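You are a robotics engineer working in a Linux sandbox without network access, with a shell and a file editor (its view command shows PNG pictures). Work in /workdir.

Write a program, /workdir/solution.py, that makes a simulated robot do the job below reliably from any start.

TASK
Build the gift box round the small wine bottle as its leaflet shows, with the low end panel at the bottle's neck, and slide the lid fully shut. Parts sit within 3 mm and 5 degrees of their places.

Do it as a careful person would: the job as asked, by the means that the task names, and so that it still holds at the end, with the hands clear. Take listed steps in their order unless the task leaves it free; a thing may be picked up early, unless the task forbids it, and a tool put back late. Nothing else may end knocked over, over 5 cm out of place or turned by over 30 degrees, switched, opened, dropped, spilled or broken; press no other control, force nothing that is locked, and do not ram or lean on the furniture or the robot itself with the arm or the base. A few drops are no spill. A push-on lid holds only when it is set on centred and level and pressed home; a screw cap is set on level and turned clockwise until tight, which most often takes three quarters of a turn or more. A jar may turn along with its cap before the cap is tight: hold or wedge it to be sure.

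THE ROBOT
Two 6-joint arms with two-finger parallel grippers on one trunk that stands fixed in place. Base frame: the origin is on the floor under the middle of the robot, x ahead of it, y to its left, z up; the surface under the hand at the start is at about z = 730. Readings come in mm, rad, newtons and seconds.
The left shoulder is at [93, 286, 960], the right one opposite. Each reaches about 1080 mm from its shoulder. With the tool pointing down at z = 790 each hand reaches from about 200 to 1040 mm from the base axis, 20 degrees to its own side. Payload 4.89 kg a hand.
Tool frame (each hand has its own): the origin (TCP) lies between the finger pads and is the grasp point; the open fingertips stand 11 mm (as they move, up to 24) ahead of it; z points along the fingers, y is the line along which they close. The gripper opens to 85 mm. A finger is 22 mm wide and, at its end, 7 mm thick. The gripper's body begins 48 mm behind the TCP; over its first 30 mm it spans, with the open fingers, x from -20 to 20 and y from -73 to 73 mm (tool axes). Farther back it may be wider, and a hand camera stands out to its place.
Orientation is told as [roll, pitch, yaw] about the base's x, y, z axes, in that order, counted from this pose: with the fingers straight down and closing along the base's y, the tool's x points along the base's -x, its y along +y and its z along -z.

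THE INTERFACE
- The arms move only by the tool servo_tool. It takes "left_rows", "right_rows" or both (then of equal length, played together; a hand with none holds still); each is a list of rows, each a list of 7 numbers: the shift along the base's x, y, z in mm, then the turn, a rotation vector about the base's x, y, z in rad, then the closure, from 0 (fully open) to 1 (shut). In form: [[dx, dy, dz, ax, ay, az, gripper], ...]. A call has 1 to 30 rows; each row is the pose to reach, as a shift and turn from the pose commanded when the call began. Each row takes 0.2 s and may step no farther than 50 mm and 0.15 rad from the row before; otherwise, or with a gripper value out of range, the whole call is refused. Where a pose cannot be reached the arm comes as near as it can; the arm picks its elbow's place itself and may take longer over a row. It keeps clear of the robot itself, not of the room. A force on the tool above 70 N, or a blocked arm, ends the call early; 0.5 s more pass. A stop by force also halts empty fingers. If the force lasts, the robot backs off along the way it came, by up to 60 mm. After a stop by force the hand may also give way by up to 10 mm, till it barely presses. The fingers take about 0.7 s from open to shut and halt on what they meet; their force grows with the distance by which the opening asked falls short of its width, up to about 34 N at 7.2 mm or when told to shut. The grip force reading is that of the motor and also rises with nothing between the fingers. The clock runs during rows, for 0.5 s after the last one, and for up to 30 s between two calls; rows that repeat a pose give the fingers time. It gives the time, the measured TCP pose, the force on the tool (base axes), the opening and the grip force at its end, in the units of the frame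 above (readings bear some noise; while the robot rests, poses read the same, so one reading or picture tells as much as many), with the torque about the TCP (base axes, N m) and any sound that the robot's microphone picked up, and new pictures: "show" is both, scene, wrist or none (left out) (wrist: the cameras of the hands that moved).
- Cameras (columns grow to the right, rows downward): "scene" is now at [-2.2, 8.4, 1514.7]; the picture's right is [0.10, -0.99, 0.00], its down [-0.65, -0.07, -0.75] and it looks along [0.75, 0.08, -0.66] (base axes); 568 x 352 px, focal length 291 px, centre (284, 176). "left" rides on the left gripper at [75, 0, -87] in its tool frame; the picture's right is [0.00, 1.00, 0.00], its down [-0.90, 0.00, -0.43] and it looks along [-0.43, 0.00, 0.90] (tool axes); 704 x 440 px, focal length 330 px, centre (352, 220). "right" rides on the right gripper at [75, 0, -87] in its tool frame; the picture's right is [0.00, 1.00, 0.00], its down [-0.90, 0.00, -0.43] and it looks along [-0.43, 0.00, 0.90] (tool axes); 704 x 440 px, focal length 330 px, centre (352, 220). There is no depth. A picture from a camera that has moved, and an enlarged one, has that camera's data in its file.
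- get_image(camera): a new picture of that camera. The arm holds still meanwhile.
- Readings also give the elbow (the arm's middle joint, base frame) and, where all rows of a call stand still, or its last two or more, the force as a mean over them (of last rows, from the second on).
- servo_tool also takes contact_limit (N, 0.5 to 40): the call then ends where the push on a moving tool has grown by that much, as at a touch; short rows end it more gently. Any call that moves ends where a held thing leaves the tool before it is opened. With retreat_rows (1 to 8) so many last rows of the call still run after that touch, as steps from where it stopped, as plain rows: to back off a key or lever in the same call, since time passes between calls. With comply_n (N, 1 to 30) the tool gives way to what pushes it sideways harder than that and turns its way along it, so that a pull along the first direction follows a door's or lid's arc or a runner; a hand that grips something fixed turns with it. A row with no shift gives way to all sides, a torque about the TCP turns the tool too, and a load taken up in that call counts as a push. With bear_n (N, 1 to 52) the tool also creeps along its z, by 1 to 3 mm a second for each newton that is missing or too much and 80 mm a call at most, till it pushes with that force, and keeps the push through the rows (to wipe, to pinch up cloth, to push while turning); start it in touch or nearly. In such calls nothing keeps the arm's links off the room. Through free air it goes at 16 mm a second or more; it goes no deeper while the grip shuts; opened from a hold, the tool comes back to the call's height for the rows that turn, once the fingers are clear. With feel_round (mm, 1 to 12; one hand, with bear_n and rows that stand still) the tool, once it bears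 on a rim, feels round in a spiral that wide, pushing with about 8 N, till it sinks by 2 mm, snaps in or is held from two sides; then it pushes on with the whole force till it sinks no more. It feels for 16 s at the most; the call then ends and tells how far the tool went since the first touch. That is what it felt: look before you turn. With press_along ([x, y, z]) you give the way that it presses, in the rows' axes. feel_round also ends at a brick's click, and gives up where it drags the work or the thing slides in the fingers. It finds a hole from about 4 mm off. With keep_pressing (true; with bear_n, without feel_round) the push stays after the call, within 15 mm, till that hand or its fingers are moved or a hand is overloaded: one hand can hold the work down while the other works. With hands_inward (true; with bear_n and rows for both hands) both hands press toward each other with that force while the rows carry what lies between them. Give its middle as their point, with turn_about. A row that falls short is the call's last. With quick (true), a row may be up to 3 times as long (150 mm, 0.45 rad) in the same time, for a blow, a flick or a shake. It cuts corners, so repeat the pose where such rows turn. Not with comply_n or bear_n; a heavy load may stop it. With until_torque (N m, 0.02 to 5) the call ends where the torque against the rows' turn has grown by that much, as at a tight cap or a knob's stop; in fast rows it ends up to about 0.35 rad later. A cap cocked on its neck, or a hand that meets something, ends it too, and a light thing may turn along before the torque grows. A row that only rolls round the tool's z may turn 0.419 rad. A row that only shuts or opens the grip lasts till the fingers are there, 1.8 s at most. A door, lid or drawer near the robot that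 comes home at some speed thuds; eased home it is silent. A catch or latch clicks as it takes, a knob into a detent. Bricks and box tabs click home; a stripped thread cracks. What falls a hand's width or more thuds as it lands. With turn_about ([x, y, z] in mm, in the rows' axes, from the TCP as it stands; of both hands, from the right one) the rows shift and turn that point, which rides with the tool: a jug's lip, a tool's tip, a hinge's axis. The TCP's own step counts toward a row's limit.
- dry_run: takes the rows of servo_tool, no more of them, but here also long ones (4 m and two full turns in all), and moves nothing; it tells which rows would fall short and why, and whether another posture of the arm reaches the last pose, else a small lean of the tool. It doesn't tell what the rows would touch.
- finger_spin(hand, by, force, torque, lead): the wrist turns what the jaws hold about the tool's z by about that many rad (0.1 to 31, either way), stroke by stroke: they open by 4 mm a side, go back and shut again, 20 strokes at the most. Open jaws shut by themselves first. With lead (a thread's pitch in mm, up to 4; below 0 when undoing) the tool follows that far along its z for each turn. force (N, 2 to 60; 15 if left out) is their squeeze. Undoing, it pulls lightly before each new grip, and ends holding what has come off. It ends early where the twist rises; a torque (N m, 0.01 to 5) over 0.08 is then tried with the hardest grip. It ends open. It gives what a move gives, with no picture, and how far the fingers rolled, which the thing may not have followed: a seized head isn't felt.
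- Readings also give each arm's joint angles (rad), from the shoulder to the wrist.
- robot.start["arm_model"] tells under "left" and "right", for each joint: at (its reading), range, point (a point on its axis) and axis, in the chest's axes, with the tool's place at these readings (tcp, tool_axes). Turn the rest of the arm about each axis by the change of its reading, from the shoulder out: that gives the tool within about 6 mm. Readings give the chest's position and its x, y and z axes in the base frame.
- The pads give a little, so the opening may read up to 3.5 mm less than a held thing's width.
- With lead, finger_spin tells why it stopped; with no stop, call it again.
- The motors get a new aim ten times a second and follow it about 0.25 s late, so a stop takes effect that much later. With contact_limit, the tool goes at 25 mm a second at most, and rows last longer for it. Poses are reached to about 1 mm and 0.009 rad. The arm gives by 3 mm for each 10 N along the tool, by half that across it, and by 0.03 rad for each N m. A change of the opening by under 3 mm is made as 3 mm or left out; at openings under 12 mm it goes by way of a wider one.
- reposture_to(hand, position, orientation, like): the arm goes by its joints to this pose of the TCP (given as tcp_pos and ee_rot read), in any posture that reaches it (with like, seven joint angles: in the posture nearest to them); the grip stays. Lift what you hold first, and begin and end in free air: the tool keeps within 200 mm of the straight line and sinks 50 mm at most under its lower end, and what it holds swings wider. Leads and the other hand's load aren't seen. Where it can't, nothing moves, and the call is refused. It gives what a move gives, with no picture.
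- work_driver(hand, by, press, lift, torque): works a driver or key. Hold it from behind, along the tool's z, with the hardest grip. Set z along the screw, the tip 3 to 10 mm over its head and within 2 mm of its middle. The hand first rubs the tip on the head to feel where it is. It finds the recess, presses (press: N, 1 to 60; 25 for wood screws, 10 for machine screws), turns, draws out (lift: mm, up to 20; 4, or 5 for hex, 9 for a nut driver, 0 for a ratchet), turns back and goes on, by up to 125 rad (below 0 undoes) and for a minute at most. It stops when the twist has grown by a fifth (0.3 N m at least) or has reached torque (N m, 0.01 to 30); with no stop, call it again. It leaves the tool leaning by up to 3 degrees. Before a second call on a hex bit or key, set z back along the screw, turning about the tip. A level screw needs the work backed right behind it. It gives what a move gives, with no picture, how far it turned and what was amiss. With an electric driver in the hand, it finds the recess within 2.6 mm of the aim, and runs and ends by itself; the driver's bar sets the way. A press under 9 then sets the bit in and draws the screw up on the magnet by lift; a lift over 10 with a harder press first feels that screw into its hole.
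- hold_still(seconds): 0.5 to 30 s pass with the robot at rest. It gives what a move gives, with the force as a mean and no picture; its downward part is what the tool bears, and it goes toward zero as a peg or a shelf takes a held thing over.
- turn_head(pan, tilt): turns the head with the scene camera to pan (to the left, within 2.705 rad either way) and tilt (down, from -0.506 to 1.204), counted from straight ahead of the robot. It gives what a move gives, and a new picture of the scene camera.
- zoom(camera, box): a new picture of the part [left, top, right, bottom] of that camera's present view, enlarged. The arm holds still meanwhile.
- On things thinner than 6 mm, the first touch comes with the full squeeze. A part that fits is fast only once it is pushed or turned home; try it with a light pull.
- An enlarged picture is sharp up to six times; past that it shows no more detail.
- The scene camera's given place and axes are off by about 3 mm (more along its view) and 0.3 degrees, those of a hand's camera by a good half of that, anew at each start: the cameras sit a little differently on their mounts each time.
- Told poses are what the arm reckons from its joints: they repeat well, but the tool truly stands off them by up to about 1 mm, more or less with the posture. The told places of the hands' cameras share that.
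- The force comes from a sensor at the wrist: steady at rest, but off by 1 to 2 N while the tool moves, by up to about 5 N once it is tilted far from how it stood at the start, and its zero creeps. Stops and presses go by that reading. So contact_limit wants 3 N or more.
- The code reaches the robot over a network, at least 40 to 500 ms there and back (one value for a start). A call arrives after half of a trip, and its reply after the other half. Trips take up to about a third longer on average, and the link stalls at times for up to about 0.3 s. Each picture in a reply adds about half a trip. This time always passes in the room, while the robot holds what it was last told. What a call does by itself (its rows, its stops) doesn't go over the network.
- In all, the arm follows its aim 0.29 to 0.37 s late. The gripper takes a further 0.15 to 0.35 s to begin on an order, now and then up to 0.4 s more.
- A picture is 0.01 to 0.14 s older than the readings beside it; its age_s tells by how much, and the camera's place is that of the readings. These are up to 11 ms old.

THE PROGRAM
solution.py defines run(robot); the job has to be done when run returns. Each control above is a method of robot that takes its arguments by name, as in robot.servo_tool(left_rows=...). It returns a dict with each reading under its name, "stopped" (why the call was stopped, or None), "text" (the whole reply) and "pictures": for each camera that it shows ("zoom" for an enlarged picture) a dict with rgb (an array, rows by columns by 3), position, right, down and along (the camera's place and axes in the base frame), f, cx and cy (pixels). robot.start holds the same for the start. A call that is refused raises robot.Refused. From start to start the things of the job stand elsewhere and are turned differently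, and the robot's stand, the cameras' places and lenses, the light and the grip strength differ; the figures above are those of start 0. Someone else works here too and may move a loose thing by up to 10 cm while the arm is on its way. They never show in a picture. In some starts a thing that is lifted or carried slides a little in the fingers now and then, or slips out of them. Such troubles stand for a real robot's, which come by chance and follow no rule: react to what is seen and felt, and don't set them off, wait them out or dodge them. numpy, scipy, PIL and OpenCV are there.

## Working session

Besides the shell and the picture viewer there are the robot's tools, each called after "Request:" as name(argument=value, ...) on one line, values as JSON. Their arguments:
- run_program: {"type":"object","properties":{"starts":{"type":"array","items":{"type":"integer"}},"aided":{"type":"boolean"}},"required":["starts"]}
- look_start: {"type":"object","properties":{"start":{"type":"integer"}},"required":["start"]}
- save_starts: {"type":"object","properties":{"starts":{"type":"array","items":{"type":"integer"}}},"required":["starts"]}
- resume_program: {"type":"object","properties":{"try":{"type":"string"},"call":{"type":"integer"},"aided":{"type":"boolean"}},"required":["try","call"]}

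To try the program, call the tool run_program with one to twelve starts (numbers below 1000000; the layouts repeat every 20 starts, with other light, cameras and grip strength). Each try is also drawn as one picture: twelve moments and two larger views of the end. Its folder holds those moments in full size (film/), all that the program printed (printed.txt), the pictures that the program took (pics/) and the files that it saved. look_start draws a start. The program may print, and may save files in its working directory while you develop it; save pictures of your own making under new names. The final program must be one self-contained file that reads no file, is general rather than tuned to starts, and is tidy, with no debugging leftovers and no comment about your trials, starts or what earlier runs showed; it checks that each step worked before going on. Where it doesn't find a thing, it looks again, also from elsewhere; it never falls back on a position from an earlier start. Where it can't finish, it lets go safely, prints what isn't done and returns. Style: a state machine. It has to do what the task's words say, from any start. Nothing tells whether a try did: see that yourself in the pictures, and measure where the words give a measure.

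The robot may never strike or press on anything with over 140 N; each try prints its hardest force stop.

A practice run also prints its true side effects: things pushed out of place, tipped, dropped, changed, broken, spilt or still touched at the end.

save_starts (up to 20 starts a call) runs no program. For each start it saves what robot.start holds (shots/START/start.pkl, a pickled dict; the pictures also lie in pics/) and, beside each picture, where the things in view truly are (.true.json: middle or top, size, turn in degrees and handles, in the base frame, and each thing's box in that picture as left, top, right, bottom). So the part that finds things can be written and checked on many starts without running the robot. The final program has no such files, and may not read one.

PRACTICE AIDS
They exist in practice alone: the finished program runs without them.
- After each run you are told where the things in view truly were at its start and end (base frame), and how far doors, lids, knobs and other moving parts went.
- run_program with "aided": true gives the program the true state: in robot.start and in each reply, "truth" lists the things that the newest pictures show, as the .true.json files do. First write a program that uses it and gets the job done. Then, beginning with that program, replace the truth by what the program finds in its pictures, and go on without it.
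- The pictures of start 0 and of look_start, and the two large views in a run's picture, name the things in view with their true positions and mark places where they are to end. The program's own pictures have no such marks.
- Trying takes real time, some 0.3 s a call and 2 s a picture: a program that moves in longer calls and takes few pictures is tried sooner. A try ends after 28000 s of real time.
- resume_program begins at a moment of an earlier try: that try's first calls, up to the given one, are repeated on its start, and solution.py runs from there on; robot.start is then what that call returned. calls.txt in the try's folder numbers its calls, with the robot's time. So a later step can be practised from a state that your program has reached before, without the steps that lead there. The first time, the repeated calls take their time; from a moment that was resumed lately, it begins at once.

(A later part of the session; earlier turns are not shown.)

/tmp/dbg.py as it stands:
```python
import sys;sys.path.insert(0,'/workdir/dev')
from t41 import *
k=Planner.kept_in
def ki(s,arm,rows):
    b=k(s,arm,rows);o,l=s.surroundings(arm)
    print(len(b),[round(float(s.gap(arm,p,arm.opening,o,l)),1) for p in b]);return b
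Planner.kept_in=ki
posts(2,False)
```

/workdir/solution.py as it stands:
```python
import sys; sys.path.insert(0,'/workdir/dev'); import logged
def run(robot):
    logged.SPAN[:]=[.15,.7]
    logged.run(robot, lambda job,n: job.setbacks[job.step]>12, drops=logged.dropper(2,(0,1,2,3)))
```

```bash
cd /workdir; cat dev/src/g_job.py
```

```text
# ---------------------------------------------------------------------------- the job

MOST_SETBACKS = 20
LID_NOSE_LAID = 207.0
NUDGES = 0.9 * np.array([(0, 0), (0, 1), (0, -1), (1, 0), (-1, 0), (0, 2), (0, -2), (1, 1), (-1, -1), (1, -1), (-1, 1)])
DIPS = (2.5, 4.5)


class Job:
    """A state machine: each state is a method that does its work and returns the next state."""

    def __init__(self, robot):
        self.robot = robot
        self.arms = [Arm(robot, 'left'), Arm(robot, 'right')]
        self.cameras = Cameras(robot, self.arms)
        self.bench = self.planner = self.plan = None
        self.calibrated = False
        self.step = 0
        self.short, self.nudge = 0.0, np.zeros(3)
        self.fumbles = 0
        self.setbacks = [0] * (len(STEPS) + 1)

    def run(self):
        state = self.survey
        while state:
            try:
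                state = state()
            except (Setback, self.robot.Refused) as setback:
                print('Setback:', setback)
                self.setbacks[self.step] += getattr(setback, 'weight', 1)
                state = self.recover if self.setbacks[self.step] <= MOST_SETBACKS else self.give_up

    # ------------------------------------------------------------------------ shared moves

    def other(self, arm):
        return self.arms[arm is self.arms[0]]

    def parking(self, arm):
        """Where an idle hand waits: out of the way, with its camera turned to the box."""
        return level(*(arm.base + (490, arm.side * 90, 190)), -arm.side * 65) @ frame(turn=-32 * Y) @ TOOL_DOWN

    def move(self, arm, rows, **options):
        """Runs rows and tells why they stopped, if they did; a lost load is a setback."""
        stopped = arm.follow(rows, **options)
        if arm.load and (stopped or arm.opening < 3):
            arm.set_opening(0)
            if arm.opening < 3:
                part = arm.load
                arm.carry(None)
                self.bench.lose(part)
                raise Setback('the %s has slipped out of the fingers' % part.kind.name)
        return stopped

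    def travel(self, arm, goal):
        rows = self.planner.way(arm, goal)
        if rows is None:
            raise Setback('no way is free for the %s arm' % arm.name)
        stopped = self.move(arm, rows)
        if stopped:
            raise Setback(stopped)

    def park(self, arm):
        """Moves a hand aside; one with a load waits low over the table."""
        goal = self.planner.free_place(arm) if arm.load else self.parking(arm)
        if goal is not None and not is_near(arm.pose, goal, 5, 5):
            self.travel(arm, goal)
        if not arm.load and arm.asked < FULL_OPENING:
            arm.set_opening(FULL_OPENING)

    def let_go(self, arm, wider=10):
        """Opens a hand a little and draws it back along its fingers, as far as there is room."""
        arm.carry(None)
        arm.set_opening(arm.opening + wider)
        obstacles = self.bench.obstacles()
        backs = [back for back in (STAND_OFF, 45)
                 if self.planner.gap(arm, backed(arm.pose, back), arm.opening, obstacles) > 0]
        arm.line(backed(arm.aim, max(backs, default=25)), 12.0)

    def set_down(self, arm):
        """Lowers a load onto a free place and lets it go; it has to be looked for afterwards."""
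        part = arm.load
        self.park(arm)
        drop = part.corners[:, 2].min() - TABLE_HEIGHT + 10
        self.move(arm, between(arm.pose, shifted(arm.pose, -drop * Z), 3.0), contact_limit=5)
        self.let_go(arm, 20)
        self.bench.lose(part)

    def look(self, arm, viewpoints):
        """A hand's picture from the first viewpoint that it can get to, in a list that may be empty."""
        for pose in itertools.islice(viewpoints, 8):
            rows = self.planner.way(arm, pose)
            if rows and not arm.follow(rows):
                return [self.cameras.hand(arm)]
        return []

    def look_at_box(self, arm):
        """Measures the box in pictures from three sides, which also show the part at work."""
        shown = np.concatenate([body.corners for body in (*self.bench.box, self.plan.part)])
        views = self.cameras.all_round(arm, shown)
        if self.bench.measure_box(views) < SEEN:
            self.bench.find_box(self.look_over_table()[:1])
            raise Setback('the box is not where it was', 3)
        return views

    def look_over_table(self):
        corners_of = [[(-200, y - 230, TABLE_TOP), (150, y + 230, 170)] for y in (0, -450, 400)]
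        return [self.cameras.zoom('scene', placed(self.bench.board.pose, points)) for points in corners_of]

    def check_built(self, views):
        """A post that is clearly seen to lean is a setback; after a fall, so is any part not seen at its seat."""
        bench = self.bench
        shaken, bench.shaken = bench.shaken, False
        for part in bench.box[1:]:
            if (shaken or part.kind is POST) and not part.askew and bench.is_in_sight(views, part):
                _, confirmed, sits = bench.seating(views, part)
                if not sits and (shaken or confirmed > 0.7):
                    bench.doubted.append(part)
        if bench.doubted:
            raise Setback('the %s seems to have been knocked out of place' % bench.doubted[0].kind.name)

    def look_around(self, points, distance, count, frame_in=None):
        """Pictures of some points from several sides, enlarged to the points `frame_in` if these are given."""
        arm, views = self.free_hand_for(points.mean(0)), []
        for _ in range(count):
            for view in self.look(arm, self.planner.clearest_viewpoints(arm, points, distance, views)):
                views.append(view if frame_in is None else self.cameras.zoom(arm.name, frame_in))
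        return views

    def hints(self, lost):
        """Where a lost part seems to be: to the head, then to a hand that looks from place to place."""
        bench = self.bench
        views = [self.cameras.zoom('scene', padded([lost.middle], 110)), *self.look_over_table()]
        finds = sorted((bench.locate([view], lost) for view in views), key=lambda find: -find[0])
        yield from (part for evidence, part in finds[:2] if evidence > HINTED)
        spots = placed(bench.board.pose, grid((-130, 80, 210), (-500, 500, 200), 0))
        for spot in [lost.middle] + sorted(spots, key=lambda spot: np.linalg.norm(spot - lost.middle)):
            patch = spot + grid((-60, 60, 20), (-60, 60, 20), 0)
            patch[:, 2] = bench.ground(patch) + 5
            views = self.look_around(patch, 400 if lost.kind is BOTTLE else 300, 2)
            evidence, part = bench.locate(views + [self.cameras.zoom('scene', padded(patch, 80))], lost)
            if evidence > HINTED:
                yield part

    def free_hand_for(self, point):
        """The empty hand that is nearest to a point, with the other one out of its way."""
        arm = min(self.planner.empty_arms, key=lambda arm: np.linalg.norm(arm.base - point))
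        self.park(self.other(arm))
        return arm

    # ------------------------------------------------------------------------ states

    def survey(self):
        """Moves the hands aside and finds the kit with the head's camera."""
        for arm in self.arms:
            above = shifted(arm.pose, (self.parking(arm)[2, 3] - arm.pose[2, 3]) * Z)
            arm.follow(between(arm.pose, above) + between(above, self.parking(arm), 40.0))
        for pan, tilt in ((0.0, 0.75), (0.5, 0.75), (-0.5, 0.75), (0.0, 1.1)):
            kit = find_kit(self.cameras.turn_head(pan, tilt))
            if kit is not None:
                self.bench = Bench(kit)
                self.planner = Planner(self.bench, self.arms)
                return self.calibrate
        raise Setback('the kit is not to be seen')

    def calibrate(self):
        """Finds each camera's error on its mount, from pictures of the kit."""
        bench, cameras = self.bench, self.cameras
        overview = self.look_over_table()
        cameras.balance('scene', overview, bench.floor)
        bench.measure_kit(overview, 24.0)
        kits = []
        for arm in self.arms:
            middle, views = bench.board.pose[:3, 3], []
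            for yaws in ((0, 45, -45), (75, 60), (-75, -60)):
                views += self.look(arm, self.planner.viewpoints(arm, middle, 270, yaws))
            views += self.look(arm, self.planner.viewpoints(arm, middle + arm.side * 150 * Y, 340, leans=(15, 30, 45)))
            self.park(arm)
            cameras.balance(arm.name, views, bench.floor)
            error = bench.measure_kit(views, 12.0, (3, 3, 4, 0.4, 0.4, 0.4))
            cameras.mounts[arm.name] = cameras.mounts[arm.name] @ error
            if bench.support(views, bench.floor) < 0.7:
                raise Setback('the floor is not clear in the pictures')
            kits.append(bench.board.pose)
        cameras.mounts['scene'] = bench.measure_head(overview, blend(*kits, 0.5))
        self.calibrated = True
        return self.choose

    def choose(self):
        """Takes up the first step of the leaflet that isn't done, and plans it."""
        self.step, self.plan = self.bench.next_step(), None
        if self.bench.missing:
            return self.search
        if self.bench.doubted:
            return self.review
        if self.step == len(STEPS):
            return self.finish
        kind, holders = STEPS[self.step][0], [arm for arm in self.arms if arm.load]
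        parts = [part for part in self.bench.parts if part.kind is kind and part.step is None]
        parts = [part for part in parts if clearance(part.solids, self.bench.floor.solids) < 10] or parts
        if holders and holders[0].load in parts:
            self.plan = Plan(0.0, holders[0].load, holders[0])
            self.park(self.other(self.plan.arm))
            return self.carry
        parts.sort(key=lambda part: apart(part.pose, self.bench.seat(self.step))[0])
        in_place = is_near(parts[0].pose, self.bench.seat(self.step), 6, 10)
        for make_plan in (self.planner.plan, self.planner.plan_fetch, self.planner.plan_shove)[:1 if in_place else 3]:
            plans = [plan for plan in (make_plan(part, self.step) for part in parts) if plan]
            if plans:
                floor = self.bench.floor.pose
                self.plan = min(plans, key=lambda plan: plan.cost + apart(plan.part.pose, floor)[0] / 20)
                self.park(self.other(self.plan.arm))
                return self.approach if self.plan.shove is None else self.shove
            if holders:
                self.set_down(holders[0])
                return self.choose
        if in_place:
            parts[0].step, parts[0].askew = self.step, True
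            return self.choose
        self.bench.lose(parts[0])
        raise Setback('no hand can get at the %s' % kind.name, 4)

    def search(self):
        """Looks for a missing part; close pictures from several sides have to bear a hint out."""
        bench, lost = self.bench, self.bench.missing[0]
        for arm in self.arms:
            self.park(arm)
        best = (DOUBTFUL, None)
        for hint in self.hints(lost):
            for _ in range(3):
                around = np.concatenate([padded([hint.middle], 50), padded(hint.corners, 15)])
                views = self.look_around(hint.corners, 400 if lost.kind is BOTTLE else 270, 3, around)
                evidence, part = bench.locate(views + [self.cameras.zoom('scene', around)], hint)
                elsewhere, hint = np.linalg.norm(part.middle - hint.middle) > 35, part
                if evidence < HINTED or not elsewhere:
                    break
            best = max(best, (evidence, part), key=lambda find: find[0])
            if evidence > FOUND:
                break
        if best[1] is None:
            raise Setback('the %s is not to be found' % lost.kind.name, MOST_SETBACKS // 2)
        bench.missing.remove(lost)
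        bench.parts.append(best[1])
        return self.choose

    def review(self):
        """Takes a clear look at a built part that was in doubt; if it doesn't sit, it is built in anew."""
        part = self.bench.doubted.pop()
        views = self.look_around(part.corners, 250, 2)
        if self.bench.is_in_sight(views, part):
            self.bench.measure_box(views)
            found, confirmed, sits = self.bench.seating(views, part)
            if not sits:
                part.step, part.pose = None, found
                if confirmed < SEEN:
                    self.bench.lose(part)
                raise Setback('the %s does not sit in its place' % part.kind.name)
        return self.choose

    def shove(self):
        """Pushes a part out of a tight spot with shut fingers; it has to be looked for afterwards."""
        arm, part = self.plan.arm, self.plan.part
        tool = part.pose @ self.plan.grasp.pose
        arm.set_opening(0)
        self.travel(arm, shifted(tool, STAND_OFF * Z))
        if not arm.line(tool, 4.0, contact_limit=5):
            arm.line(shifted(tool, self.plan.shove + 8 * unit(self.plan.shove)), 5.0, contact_limit=8)
        part.pose = shifted(part.pose, (arm.pose - tool)[:3, 3] * (1, 1, 0))
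        clear = shifted(arm.aim, -4 * unit(self.plan.shove))
        arm.follow([clear] + between(clear, shifted(clear, STAND_OFF * Z), 10.0))
        self.bench.lose(part)
        raise Setback('the %s lay in a tight spot' % part.kind.name, 2)

    def approach(self):
        """Brings the open hand before the part and looks where exactly it is now."""
        plan, arm, part = self.plan, self.plan.arm, self.plan.part
        part.pose = expected = part.pose @ level(0, 0, 0, plan.twin)
        arm.asked = plan.opening
        self.travel(arm, backed(part.pose @ plan.grasp.pose, STAND_OFF))
        views = [self.cameras.hand(arm), self.cameras.zoom('scene', part.corners)]
        if self.other(arm).load is part:
            self.bench.measure_freely(views, part, 1.5)
        elif self.bench.measure_loose(views, part) < SEEN:
            part.pose = expected
            self.bench.lose(part)
            raise Setback('the %s is not where it was' % part.kind.name)
        elif not is_near(expected, part.pose, 8, 8):
            raise Setback('the %s has been moved' % part.kind.name)
        return self.grip

    def grip(self):
        """Feels its way to the part, shuts the fingers and checks their opening."""
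        plan, arm, part = self.plan, self.plan.arm, self.plan.part
        tool = part.pose @ plan.grasp.pose
        far, near = backed(tool, 45), backed(tool, 6)
        arm.follow(between(arm.pose, far, 10.0) + between(far, near, 5.0) + between(near, tool, 2.0), contact_limit=8)
        if is_near(arm.pose, tool, 3, 3):
            arm.set_opening(0)
        if arm.asked or abs(arm.opening + 0.7 - plan.grasp.width) > 3:
            self.let_go(arm, plan.opening - arm.opening)
            if self.other(arm).load is not part:
                self.bench.lose(part)
            raise Setback('the fingers have missed the %s' % part.kind.name)
        part.pose = arm.pose @ inverse(plan.grasp.pose)
        arm.carry(part)
        self.fumbles, self.nudge = 0, np.zeros(3)
        if self.other(arm).load is part:
            return self.take_over
        if self.bench.is_engaged(part, self.step):
            self.short = self.bench.shortfall(part, self.step)
            return self.align
        return self.lift

    def lift(self):
        """Draws the part straight up, till it is clear of its neighbours."""
        arm = self.plan.arm
        obstacles, load = self.planner.surroundings(arm)
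        above = shifted(arm.aim, 30 * Z)
        for _ in range(8):
            higher = shifted(above, 10 * Z)
            if self.planner.gap(arm, above, arm.opening, obstacles, load) < WAY_GAP and arm.posture(higher):
                above = higher
        if self.move(arm, between(arm.aim, above, 5.0), contact_limit=15):
            self.let_go(arm)
            raise Setback('the %s does not come free' % self.plan.part.kind.name)
        return self.carry if self.plan.direct else self.offer

    def offer(self):
        """Holds the part out to the other hand, which can take it as the box needs."""
        arm, part = self.plan.arm, self.plan.part
        for _ in range(3):
            meeting = self.planner.meeting_for(arm, self.step)
            if not meeting:
                raise Setback('the hands cannot pass the %s' % part.kind.name)
            self.travel(arm, meeting[0])
            believed = part.pose
            self.bench.measure_fetched(self.cameras.all_round(arm, part.corners), arm)
            if is_near(believed, part.pose, 2.5, 5):
                self.plan = meeting[1]
                return self.approach
        raise Setback('the %s keeps sliding' % part.kind.name)

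    def take_over(self):
        giver = self.other(self.plan.arm)
        self.let_go(giver, 14)
        self.park(giver)
        return self.carry

    def carry(self):
        """Brings the part to a short way before where it enters the box."""
        arm = self.plan.arm
        self.short = self.plan.part.kind.entries[0] + HOVER_GAP
        self.travel(arm, self.bench.seat(self.step, self.short) @ inverse(arm.hold))
        return self.align

    def align(self):
        """Measures the box and the part in the fingers, and lines the one up with the other."""
        arm, part = self.plan.arm, self.plan.part
        outside = self.short > part.kind.entries[0]
        for _ in range(4):
            hold, views = arm.hold, self.look_at_box(arm)
            if self.bench.measure_held(views, arm) < SEEN - 0.1:
                raise Setback('the %s is not clear in the pictures' % part.kind.name)
            if self.bench.shaken or part.kind.joint in ('grooves', 'rails'):
                self.check_built(views)
            if outside:
                arm.check_aim()
            elif not is_near(hold, arm.hold, 2.5, 1.8):
                raise Setback('the %s has caught and moved in the fingers' % part.kind.name)
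            goal = shifted(self.bench.seat(self.step, self.short), self.nudge) @ inverse(arm.hold)
            lined_up = is_near(arm.pose, goal, 4, 2.5)
            if not self.move(arm, between(arm.aim, goal, 5.0), contact_limit=6) and lined_up:
                break
        else:
            raise Setback('the %s does not line up with the box' % part.kind.name)
        if outside and part.kind.joint == 'rails':
            return self.lay_nose
        if outside and part.kind.joint == 'grooves' and self.short < part.kind.pauses[0] + 4:
            return self.find_grooves
        return self.insert

    def find_grooves(self):
        """Dips a panel between the posts, here and there, till nothing bears it up.

        Pushed any farther onto a post's top, it would turn in the fingers and drag the post over.
        """
        arm, kind = self.plan.arm, self.plan.part.kind
        middle = arm.aim
        for nudge in NUDGES:
            self.nudge = self.bench.seat(self.step)[:3, :2] @ nudge
            pose = above = shifted(middle, self.nudge)
            self.move(arm, [above])
            free = arm.upward_force()
            for short in kind.entries[0] - np.array(DIPS):
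                self.move(arm, between(pose, pose := shifted(above, (short - self.short) * Z), 1.5))
                if arm.upward_force() > free + 1.7:
                    break
            else:
                self.short = short
                return self.align
            self.move(arm, between(pose, above, 3.0))
        raise Setback('the %s does not find its grooves' % kind.name)

    def lay_nose(self):
        """Brings the lid in high and lays its nose on the low end panel, level with the rails."""
        arm = self.plan.arm
        raised = shifted(arm.aim, 4.5 * Z)
        over = shifted(raised, (LID_NOSE_LAID - self.short) * self.bench.way_out(self.step))
        if self.move(arm, between(arm.aim, raised) + between(raised, over, 2.0), contact_limit=4):
            raise Setback('the lid does not pass between the posts')
        self.move(arm, between(over, shifted(over, -6.5 * Z), 2.0), contact_limit=4)
        self.short = LID_NOSE_LAID
        return self.insert

    def insert(self):
        """Moves the part in, slowly wherever it meets the box anew, and stops at any resistance.

        A chamfer that has stopped a part has also guided it, so the push is tried again as long
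        as it gains. Not so where a panel enters, which would turn in the fingers, or with the
        lid, which would shove the box.
        """
        arm, part = self.plan.arm, self.plan.part
        last = self.planner.nearest_to_seat(arm, self.step)
        if last is None:
            raise Setback('the %s lies too far askew in the fingers' % part.kind.name)
        pause = max((pause for pause in part.kind.pauses if pause < self.short - 4), default=0)
        end = max(pause, last) - 0.6
        limit, pushes = (4.5, 1) if part.kind is LID or pause else (7, 4)
        self.short = max(self.short, end + 0.6)
        for _ in range(pushes):
            shorts = [self.short]
            while shorts[-1] > end:
                ahead = min(abs(shorts[-1] - entry) for entry in (*part.kind.entries, 0))
                shorts.append(max(end, shorts[-1] - np.clip(ahead / 2, 0.8, 5)))
            rows = [shifted(arm.aim, (short - self.short) * self.bench.way_out(self.step)) for short in shorts[1:]]
            stopped = self.move(arm, rows, contact_limit=limit)
            self.short = self.bench.shortfall(part, self.step)
            if not stopped or self.short < last + 1.2 or self.short > shorts[0] - 0.6:
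                break
        if self.short < last + 3:
            return self.release
        if stopped:
            raise Setback('the %s sticks %.0f mm before its seat' % (part.kind.name, self.short))
        return self.align

    def release(self):
        self.let_go(self.plan.arm, 20 if self.plan.part.kind is BOTTLE else 10)
        return self.inspect

    def inspect(self):
        """Counts the part as built in, and notes each one that the pictures don't show at its seat."""
        views, placed_part = self.look_at_box(self.plan.arm), self.plan.part
        placed_part.step, placed_part.pose = self.step, self.bench.seat(self.step)
        for part in self.bench.box[1:]:
            judged = part is placed_part or not part.askew and self.bench.is_in_sight(views, part)
            if judged and not self.bench.seating(views, part)[2]:
                self.bench.doubted.append(part)
        return self.choose

    def recover(self):
        """Goes on from a setback. A held part is tried again, each time a little aside, and at last set down."""
        if not self.calibrated:
            return self.survey
        holders = [arm for arm in self.arms if self.plan and arm.load is self.plan.part]
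        if not holders:
            return self.choose
        arm, part = holders[0], holders[0].load
        self.plan.arm = arm
        self.fumbles += 1
        short, hover = self.bench.shortfall(part, self.step), part.kind.entries[0] + HOVER_GAP
        at_box = short < hover + 5 and is_near(part.pose, self.bench.seat(self.step, short), 10, 10)
        hopeful = self.fumbles < len(NUDGES) and self.planner.nearest_to_seat(arm, self.step) is not None
        again = hopeful and not self.bench.doubted
        if at_box:
            self.short = min(hover, short + HOVER_GAP) if again else hover
            back = shifted(arm.aim, (self.short - short) * self.bench.way_out(self.step))
            self.move(arm, between(arm.aim, back, 5.0), contact_limit=12)
        self.park(self.other(arm))
        if again:
            self.nudge = self.bench.seat(self.step)[:3, :2] @ NUDGES[self.fumbles if part.kind.joint == 'socket' else 0]
            return self.align if at_box else self.carry
        if not hopeful:
            if self.fumbles <= 3 and self.planner.meeting_for(arm, self.step):
                return self.offer
            self.set_down(arm)
        self.park(arm)
        return self.choose

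    def give_up(self):
        """Sets down what is held, clears the hands away and tells what is left to do."""
        for arm in self.arms if self.calibrated else ():
            with contextlib.suppress(Setback):
                if arm.load:
                    self.set_down(arm)
                self.park(arm)
        built = {part.step for part in self.bench.parts} if self.calibrated else ()
        print('Not built in:', ', '.join(kind.name for step, (kind, _) in enumerate(STEPS) if step not in built))

    def finish(self):
        for arm in self.arms:
            self.park(arm)
        print('The gift box is built and its lid is shut.')
        for part in self.bench.parts:
            if part.askew:
                print('Not done: a %s seems a little out of place, and no hand can get at it.' % part.kind.name)


def run(robot):
    Job(robot).run()
```

```bash
cd /workdir; cat dev/lg.sh dev/brief.py dev/js.py dev/rs.sh; bash dev/lg.sh 054_start3003 10 | head -30; ls runs/054_start3003; grep -n "" runs/054_start3003/calls.txt | sed -n '1,5p'
```

```text
#!/bin/bash
# lg.sh run step
awk -v s=$2 '/^[a-z]/{on=($3==s && $1!="choose")} on' /workdir/runs/$1/log.txt | sed -e 's/(\(left\|right\) hand): the force.*//' -e 's/ real .*//' -e 's/ [0-9.]*s$//' -e 's/  */ /g' | grep -v "^ [be] [lr] " | cut -c1-130
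import sys,re,glob,numpy as np
for a in sys.argv[1:]:
  for d in sorted(glob.glob('/workdir/runs/'+a+'*')):
    print('==',d.split('/')[-1]);st='';pk=[]
    for l in open(d+'/log.txt'):
        l=l.rstrip()
        if not l.startswith(' '):
            if pk: print(' ',st,pk) if len(pk)>3 else 0;pk=[]
            st=' '.join(l.split()[:5:2]);
            if l.startswith('review'): print(' ',st)
            continue
        m=re.match(r'\s+(\d+) (\w+) d \[(.*?)\] \[(.*?)\] sup (\[.*?\]) (\S*)',l)
        if l.startswith('     w '):
            v=eval('['+l[7:].replace(') (','),(')+']');pk.append(v[arm=='right'][0])
        if '   plan' in l: arm='right' if ' right ' in l else 'left'
        if m:
            k=m.group(2);dd=np.array(m.group(3).split(),float);r=np.array(m.group(4).split(),float)
            if k in('kit','head'): continue
            if np.linalg.norm(dd)>(1.7 if k=='seated' else 3.5) or np.linalg.norm(r)>2.5 or float(m.group(6))<.65: print(' ',st,re.sub(r'\s+',' ',l).split(' at ')[0][:125])
        elif 'SETBACK' in l or ' old ' in l or 'FORCED' in l: print(' ',st,re.sub(r'\s+',' ',l)[:95])
        elif l.startswith('   !') and 'changed by as much' not in l: print(' ',st,re.sub(r'\s+',' ',l)[22:70])
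        elif re.search('locate [34]',l) and (not st.startswith('search 0') or float(l.split()[-2])<150):
            print(' ',st,re.sub(r'\s+',' ',l)[:120])
        elif 'plan' in l and (float(l.split('cost')[1].split()[0])>6 or 'False' in l): print(' ',st,re.sub(r'\s+',' ',l))
    print('  end',st)
import sys,glob,cv2
from dbg import sheet
ims=[]
for a in sys.argv[1:]:
    r,n=a.split('/');f=glob.glob('/workdir/runs/%s/m%03d_*.jpg'%(r,int(n)))[0];im=cv2.imread(f)
    s=min(1,740/im.shape[1],260/im.shape[0]);im=cv2.resize(im,None,fx=s,fy=s,interpolation=cv2.INTER_AREA);cv2.putText(im,a[-6:],(3,14),0,.5,(0,255,255),1);ims.append(im)
sheet(ims,'/tmp/a.png',1500)
#!/bin/bash
cat > /workdir/solution.py <<F
import sys; sys.path.insert(0,'/workdir/dev'); import logged
def run(robot): logged.run(robot, lambda job,n: job.setbacks[job.step]>12 or job.step>=${3:-99}, cp='/workdir/runs/$1/cp$2.pkl')
F
review step 10 call 363 t 714
 73 box d [-0. 0.1 -0.6] [-0. -0.1 0. ] sup [0.8, 1.0] 0.8 at [734.3 119.8 748.4]
 74 seated d [0.2 0.4 0.2] [ 0.2 0.2 -0.4] sup [0.64, 0.8] 0.7 at [734.3 228.2 793.6]
approach step 10 call 367 t 722
 75 loose d [ 0.4 0.3 -0.5] [ 0.1 0.3 -0. ] sup [1.0, 0.92] 0.95 at [674.4 485.1 778.5]
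grip step 10 call 370 t 728
 f [675.2 485.2 819.3] [0. 0.7 0. ] [-7. 3. 3.]
 opening 5.9
lift step 10 call 372 t 734
 f [675.2 485.1 869.5] [ 0. 0.8 -1.3] [-9. 2. 1.]
carry step 10 call 373 t 737
align step 10 call 374 t 743
 75 box d [-0.4 0.6 0.9] [0. 0. 0.] sup [0.92, 0.96, 0.81] 0.67 at [733.9 120.4 749.3]
 76 held d [ 3.7 -0.2 1. ] [ 0.2 -0.6 -0. ] sup [0.77, 0.77, 0.67] 0.72 at [738.5 12.2 886.4]
 77 old 1 d [2.4 0. 0.1] [-0. 3.8 0.6] 0.61
 f [731.9 12.7 926.2] [ 0.2 0.9 -0.2] [-9. 5. 1.]
insert step 10 call 378 t 747
 f [731.8 12.6 907.5] [-0.2 1.3 -0.4] [-16. 1. 3.]
 short 79.6
align step 10 call 379 t 748
 77 box d [ 0.3 -0.2 0.1] [-0.1 0.1 -0. ] sup [0.91, 0.98, 0.79] 0.66 at [734.3 120.3 749.4]
 78 held d [-0.2 -0. -0.1] [-0. 0.1 0. ] sup [0.71, 0.64, 0.76] 0.72 at [734.3 12.3 867.5]
 79 old 1 d [2.1 0.2 0.2] [-0.1 3.5 0.4] 0.63
 80 old 2 d [-0.2 -0.1 0.5] [ 0.1 -0.4 0. ] 0.53
 f [731.8 12.6 907.5] [-0.3 1.3 -0.5] [-17. 0. 3.]
find_grooves step 10 call 383 t 752
 w (-0.3, -0.4) (0.6, 0.57)
 w (2.5, 2.67) (0.5, 0.54)
 w (-0.9, -0.8) (0.5, 0.53)
 w (2.7, 2.6) (0.7, 0.55)
calls.txt
cp104.pkl
cp1066.pkl
cp1081.pkl
cp1095.pkl
cp121.pkl
cp138.pkl
cp149.pkl
cp166.pkl
cp193.pkl
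cp213.pkl
cp230.pkl
cp24.pkl
cp256.pkl
cp291.pkl
cp323.pkl
cp327.pkl
cp331.pkl
cp363.pkl
cp367.pkl
cp39.pkl
cp55.pkl
cp72.pkl
cp93.pkl
film
film.png
log.txt
m001_kit.jpg
m001_kit.pkl
m002_kit.jpg
m002_kit.pkl
m003_kit.jpg
m003_kit.pkl
m004_head.jpg
m004_head.pkl
m005_locate.jpg
m005_locate.pkl
m006_locate.jpg
m006_locate.pkl
m007_locate.jpg
m007_locate.pkl
m008_locate.pkl
m009_locate.jpg
m009_locate.pkl
m010_locate.jpg
m010_locate.pkl
m011_locate.jpg
m011_locate.pkl
m012_locate.jpg
m012_locate.pkl
m013_locate.jpg
m013_locate.pkl
m014_locate.jpg
m014_locate.pkl
m015_loose.jpg
m015_loose.pkl
m016_held.jpg
m016_held.pkl
m017_seated.jpg
m017_seated.pkl
m018_loose.jpg
m018_loose.pkl
m019_held.jpg
m019_held.pkl
m020_seated.jpg
m020_seated.pkl
m021_loose.jpg
m021_loose.pkl
m022_locate.jpg
m022_locate.pkl
m023_locate.jpg
m023_locate.pkl
m024_locate.jpg
m024_locate.pkl
m025_locate.jpg
m025_locate.pkl
m026_locate.jpg
m026_locate.pkl
m027_loose.jpg
m027_loose.pkl
m028_held.jpg
m028_held.pkl
m029_seated.jpg
m029_seated.pkl
m030_loose.jpg
m030_loose.pkl
m031_locate.jpg
m031_locate.pkl
m032_locate.jpg
m032_locate.pkl
m033_locate.jpg
m033_locate.pkl
m034_locate.jpg
m034_locate.pkl
m035_locate.jpg
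m035_locate.pkl
m036_loose.jpg
m036_loose.pkl
m037_held.jpg
m037_held.pkl
m038_held.jpg
m038_held.pkl
m039_seated.jpg
m039_seated.pkl
m040_loose.jpg
m040_loose.pkl
m041_held.jpg
m041_held.pkl
m042_seated.jpg
m042_seated.pkl
m043_loose.jpg
m043_loose.pkl
m044_held.jpg
m044_held.pkl
m045_seated.jpg
m045_seated.pkl
m046_loose.jpg
m046_loose.pkl
m047_held.jpg
m047_held.pkl
m048_held.jpg
m048_held.pkl
m049_seated.jpg
m049_seated.pkl
m050_loose.jpg
m050_loose.pkl
m051_held.jpg
m051_held.pkl
m052_held.jpg
m052_held.pkl
m053_held.jpg
m053_held.pkl
m054_seated.jpg
m054_seated.pkl
m055_loose.jpg
m055_loose.pkl
m056_held.jpg
m056_held.pkl
m057_held.jpg
m057_held.pkl
m058_held.jpg
m058_held.pkl
m059_old.jpg
m059_old.pkl
m060_old.jpg
m060_old.pkl
m061_seated.jpg
m061_seated.pkl
m062_old.jpg
m062_old.pkl
m063_old.jpg
m063_old.pkl
m064_seated.jpg
m064_seated.pkl
m065_seated.jpg
m065_seated.pkl
m066_loose.jpg
m066_loose.pkl
m067_held.jpg
m067_held.pkl
m068_held.jpg
m068_held.pkl
m069_held.jpg
m069_held.pkl
m070_old.jpg
m070_old.pkl
m071_seated.jpg
m071_seated.pkl
m072_old.jpg
m072_old.pkl
m073_old.jpg
m073_old.pkl
m074_seated.jpg
m074_seated.pkl
m075_loose.jpg
m075_loose.pkl
m076_held.jpg
m076_held.pkl
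m077_old.jpg
m077_old.pkl
m078_held.jpg
m078_held.pkl
m079_old.jpg
m079_old.pkl
m080_old.jpg
m080_old.pkl
m081_held.jpg
m081_held.pkl
m082_old.jpg
m082_old.pkl
m083_held.jpg
m083_held.pkl
m084_old.jpg
m084_old.pkl
m085_held.jpg
m085_held.pkl
m086_held.jpg
m086_held.pkl
m087_old.jpg
m087_old.pkl
m088_held.jpg
m088_held.pkl
m089_old.jpg
m089_old.pkl
m090_old.jpg
m090_old.pkl
m091_held.jpg
m091_held.pkl
m092_old.jpg
m092_old.pkl
m093_held.jpg
m093_held.pkl
m094_old.jpg
m094_old.pkl
m095_held.jpg
m095_held.pkl
m096_old.jpg
m096_old.pkl
m097_old.jpg
m097_old.pkl
m098_held.jpg
m098_held.pkl
m099_old.jpg
m099_old.pkl
m100_held.jpg
m100_held.pkl
m101_old.jpg
m101_old.pkl
m102_held.jpg
m102_held.pkl
m103_old.jpg
m103_old.pkl
m104_old.jpg
m104_old.pkl
m105_held.jpg
m105_held.pkl
m106_old.jpg
m106_old.pkl
m107_held.jpg
m107_held.pkl
m108_old.jpg
m108_old.pkl
m109_held.jpg
m109_held.pkl
m110_old.jpg
m110_old.pkl
m111_held.jpg
m111_held.pkl
m112_old.jpg
m112_old.pkl
m113_old.jpg
m113_old.pkl
m114_held.jpg
m114_held.pkl
m115_old.jpg
m115_old.pkl
m116_held.jpg
m116_held.pkl
m117_old.jpg
m117_old.pkl
m118_held.jpg
m118_held.pkl
m119_old.jpg
m119_old.pkl
m120_held.jpg
m120_held.pkl
m121_old.jpg
m121_old.pkl
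m122_held.jpg
m122_held.pkl
m123_old.jpg
m123_old.pkl
m124_old.jpg
m124_old.pkl
m125_held.jpg
m125_held.pkl
m126_old.jpg
m126_old.pkl
m127_locate.jpg
m127_locate.pkl
m128_locate.jpg
m128_locate.pkl
m129_locate.jpg
m129_locate.pkl
m130_locate.jpg
m130_locate.pkl
m131_locate.jpg
m131_locate.pkl
m132_loose.jpg
m132_loose.pkl
m133_held.jpg
m133_held.pkl
m134_old.jpg
m134_old.pkl
m135_old.jpg
m135_old.pkl
m136_old.jpg
m136_old.pkl
m137_old.jpg
m137_old.pkl
m138_seated.jpg
m138_seated.pkl
pics
printed.txt
solution.py
start.pkl
1:1 3.8 s servo_tool
2:2 7.7 s servo_tool
3:3 9.0 s turn_head
4:4 11.6 s zoom
5:5 11.8 s zoom
```

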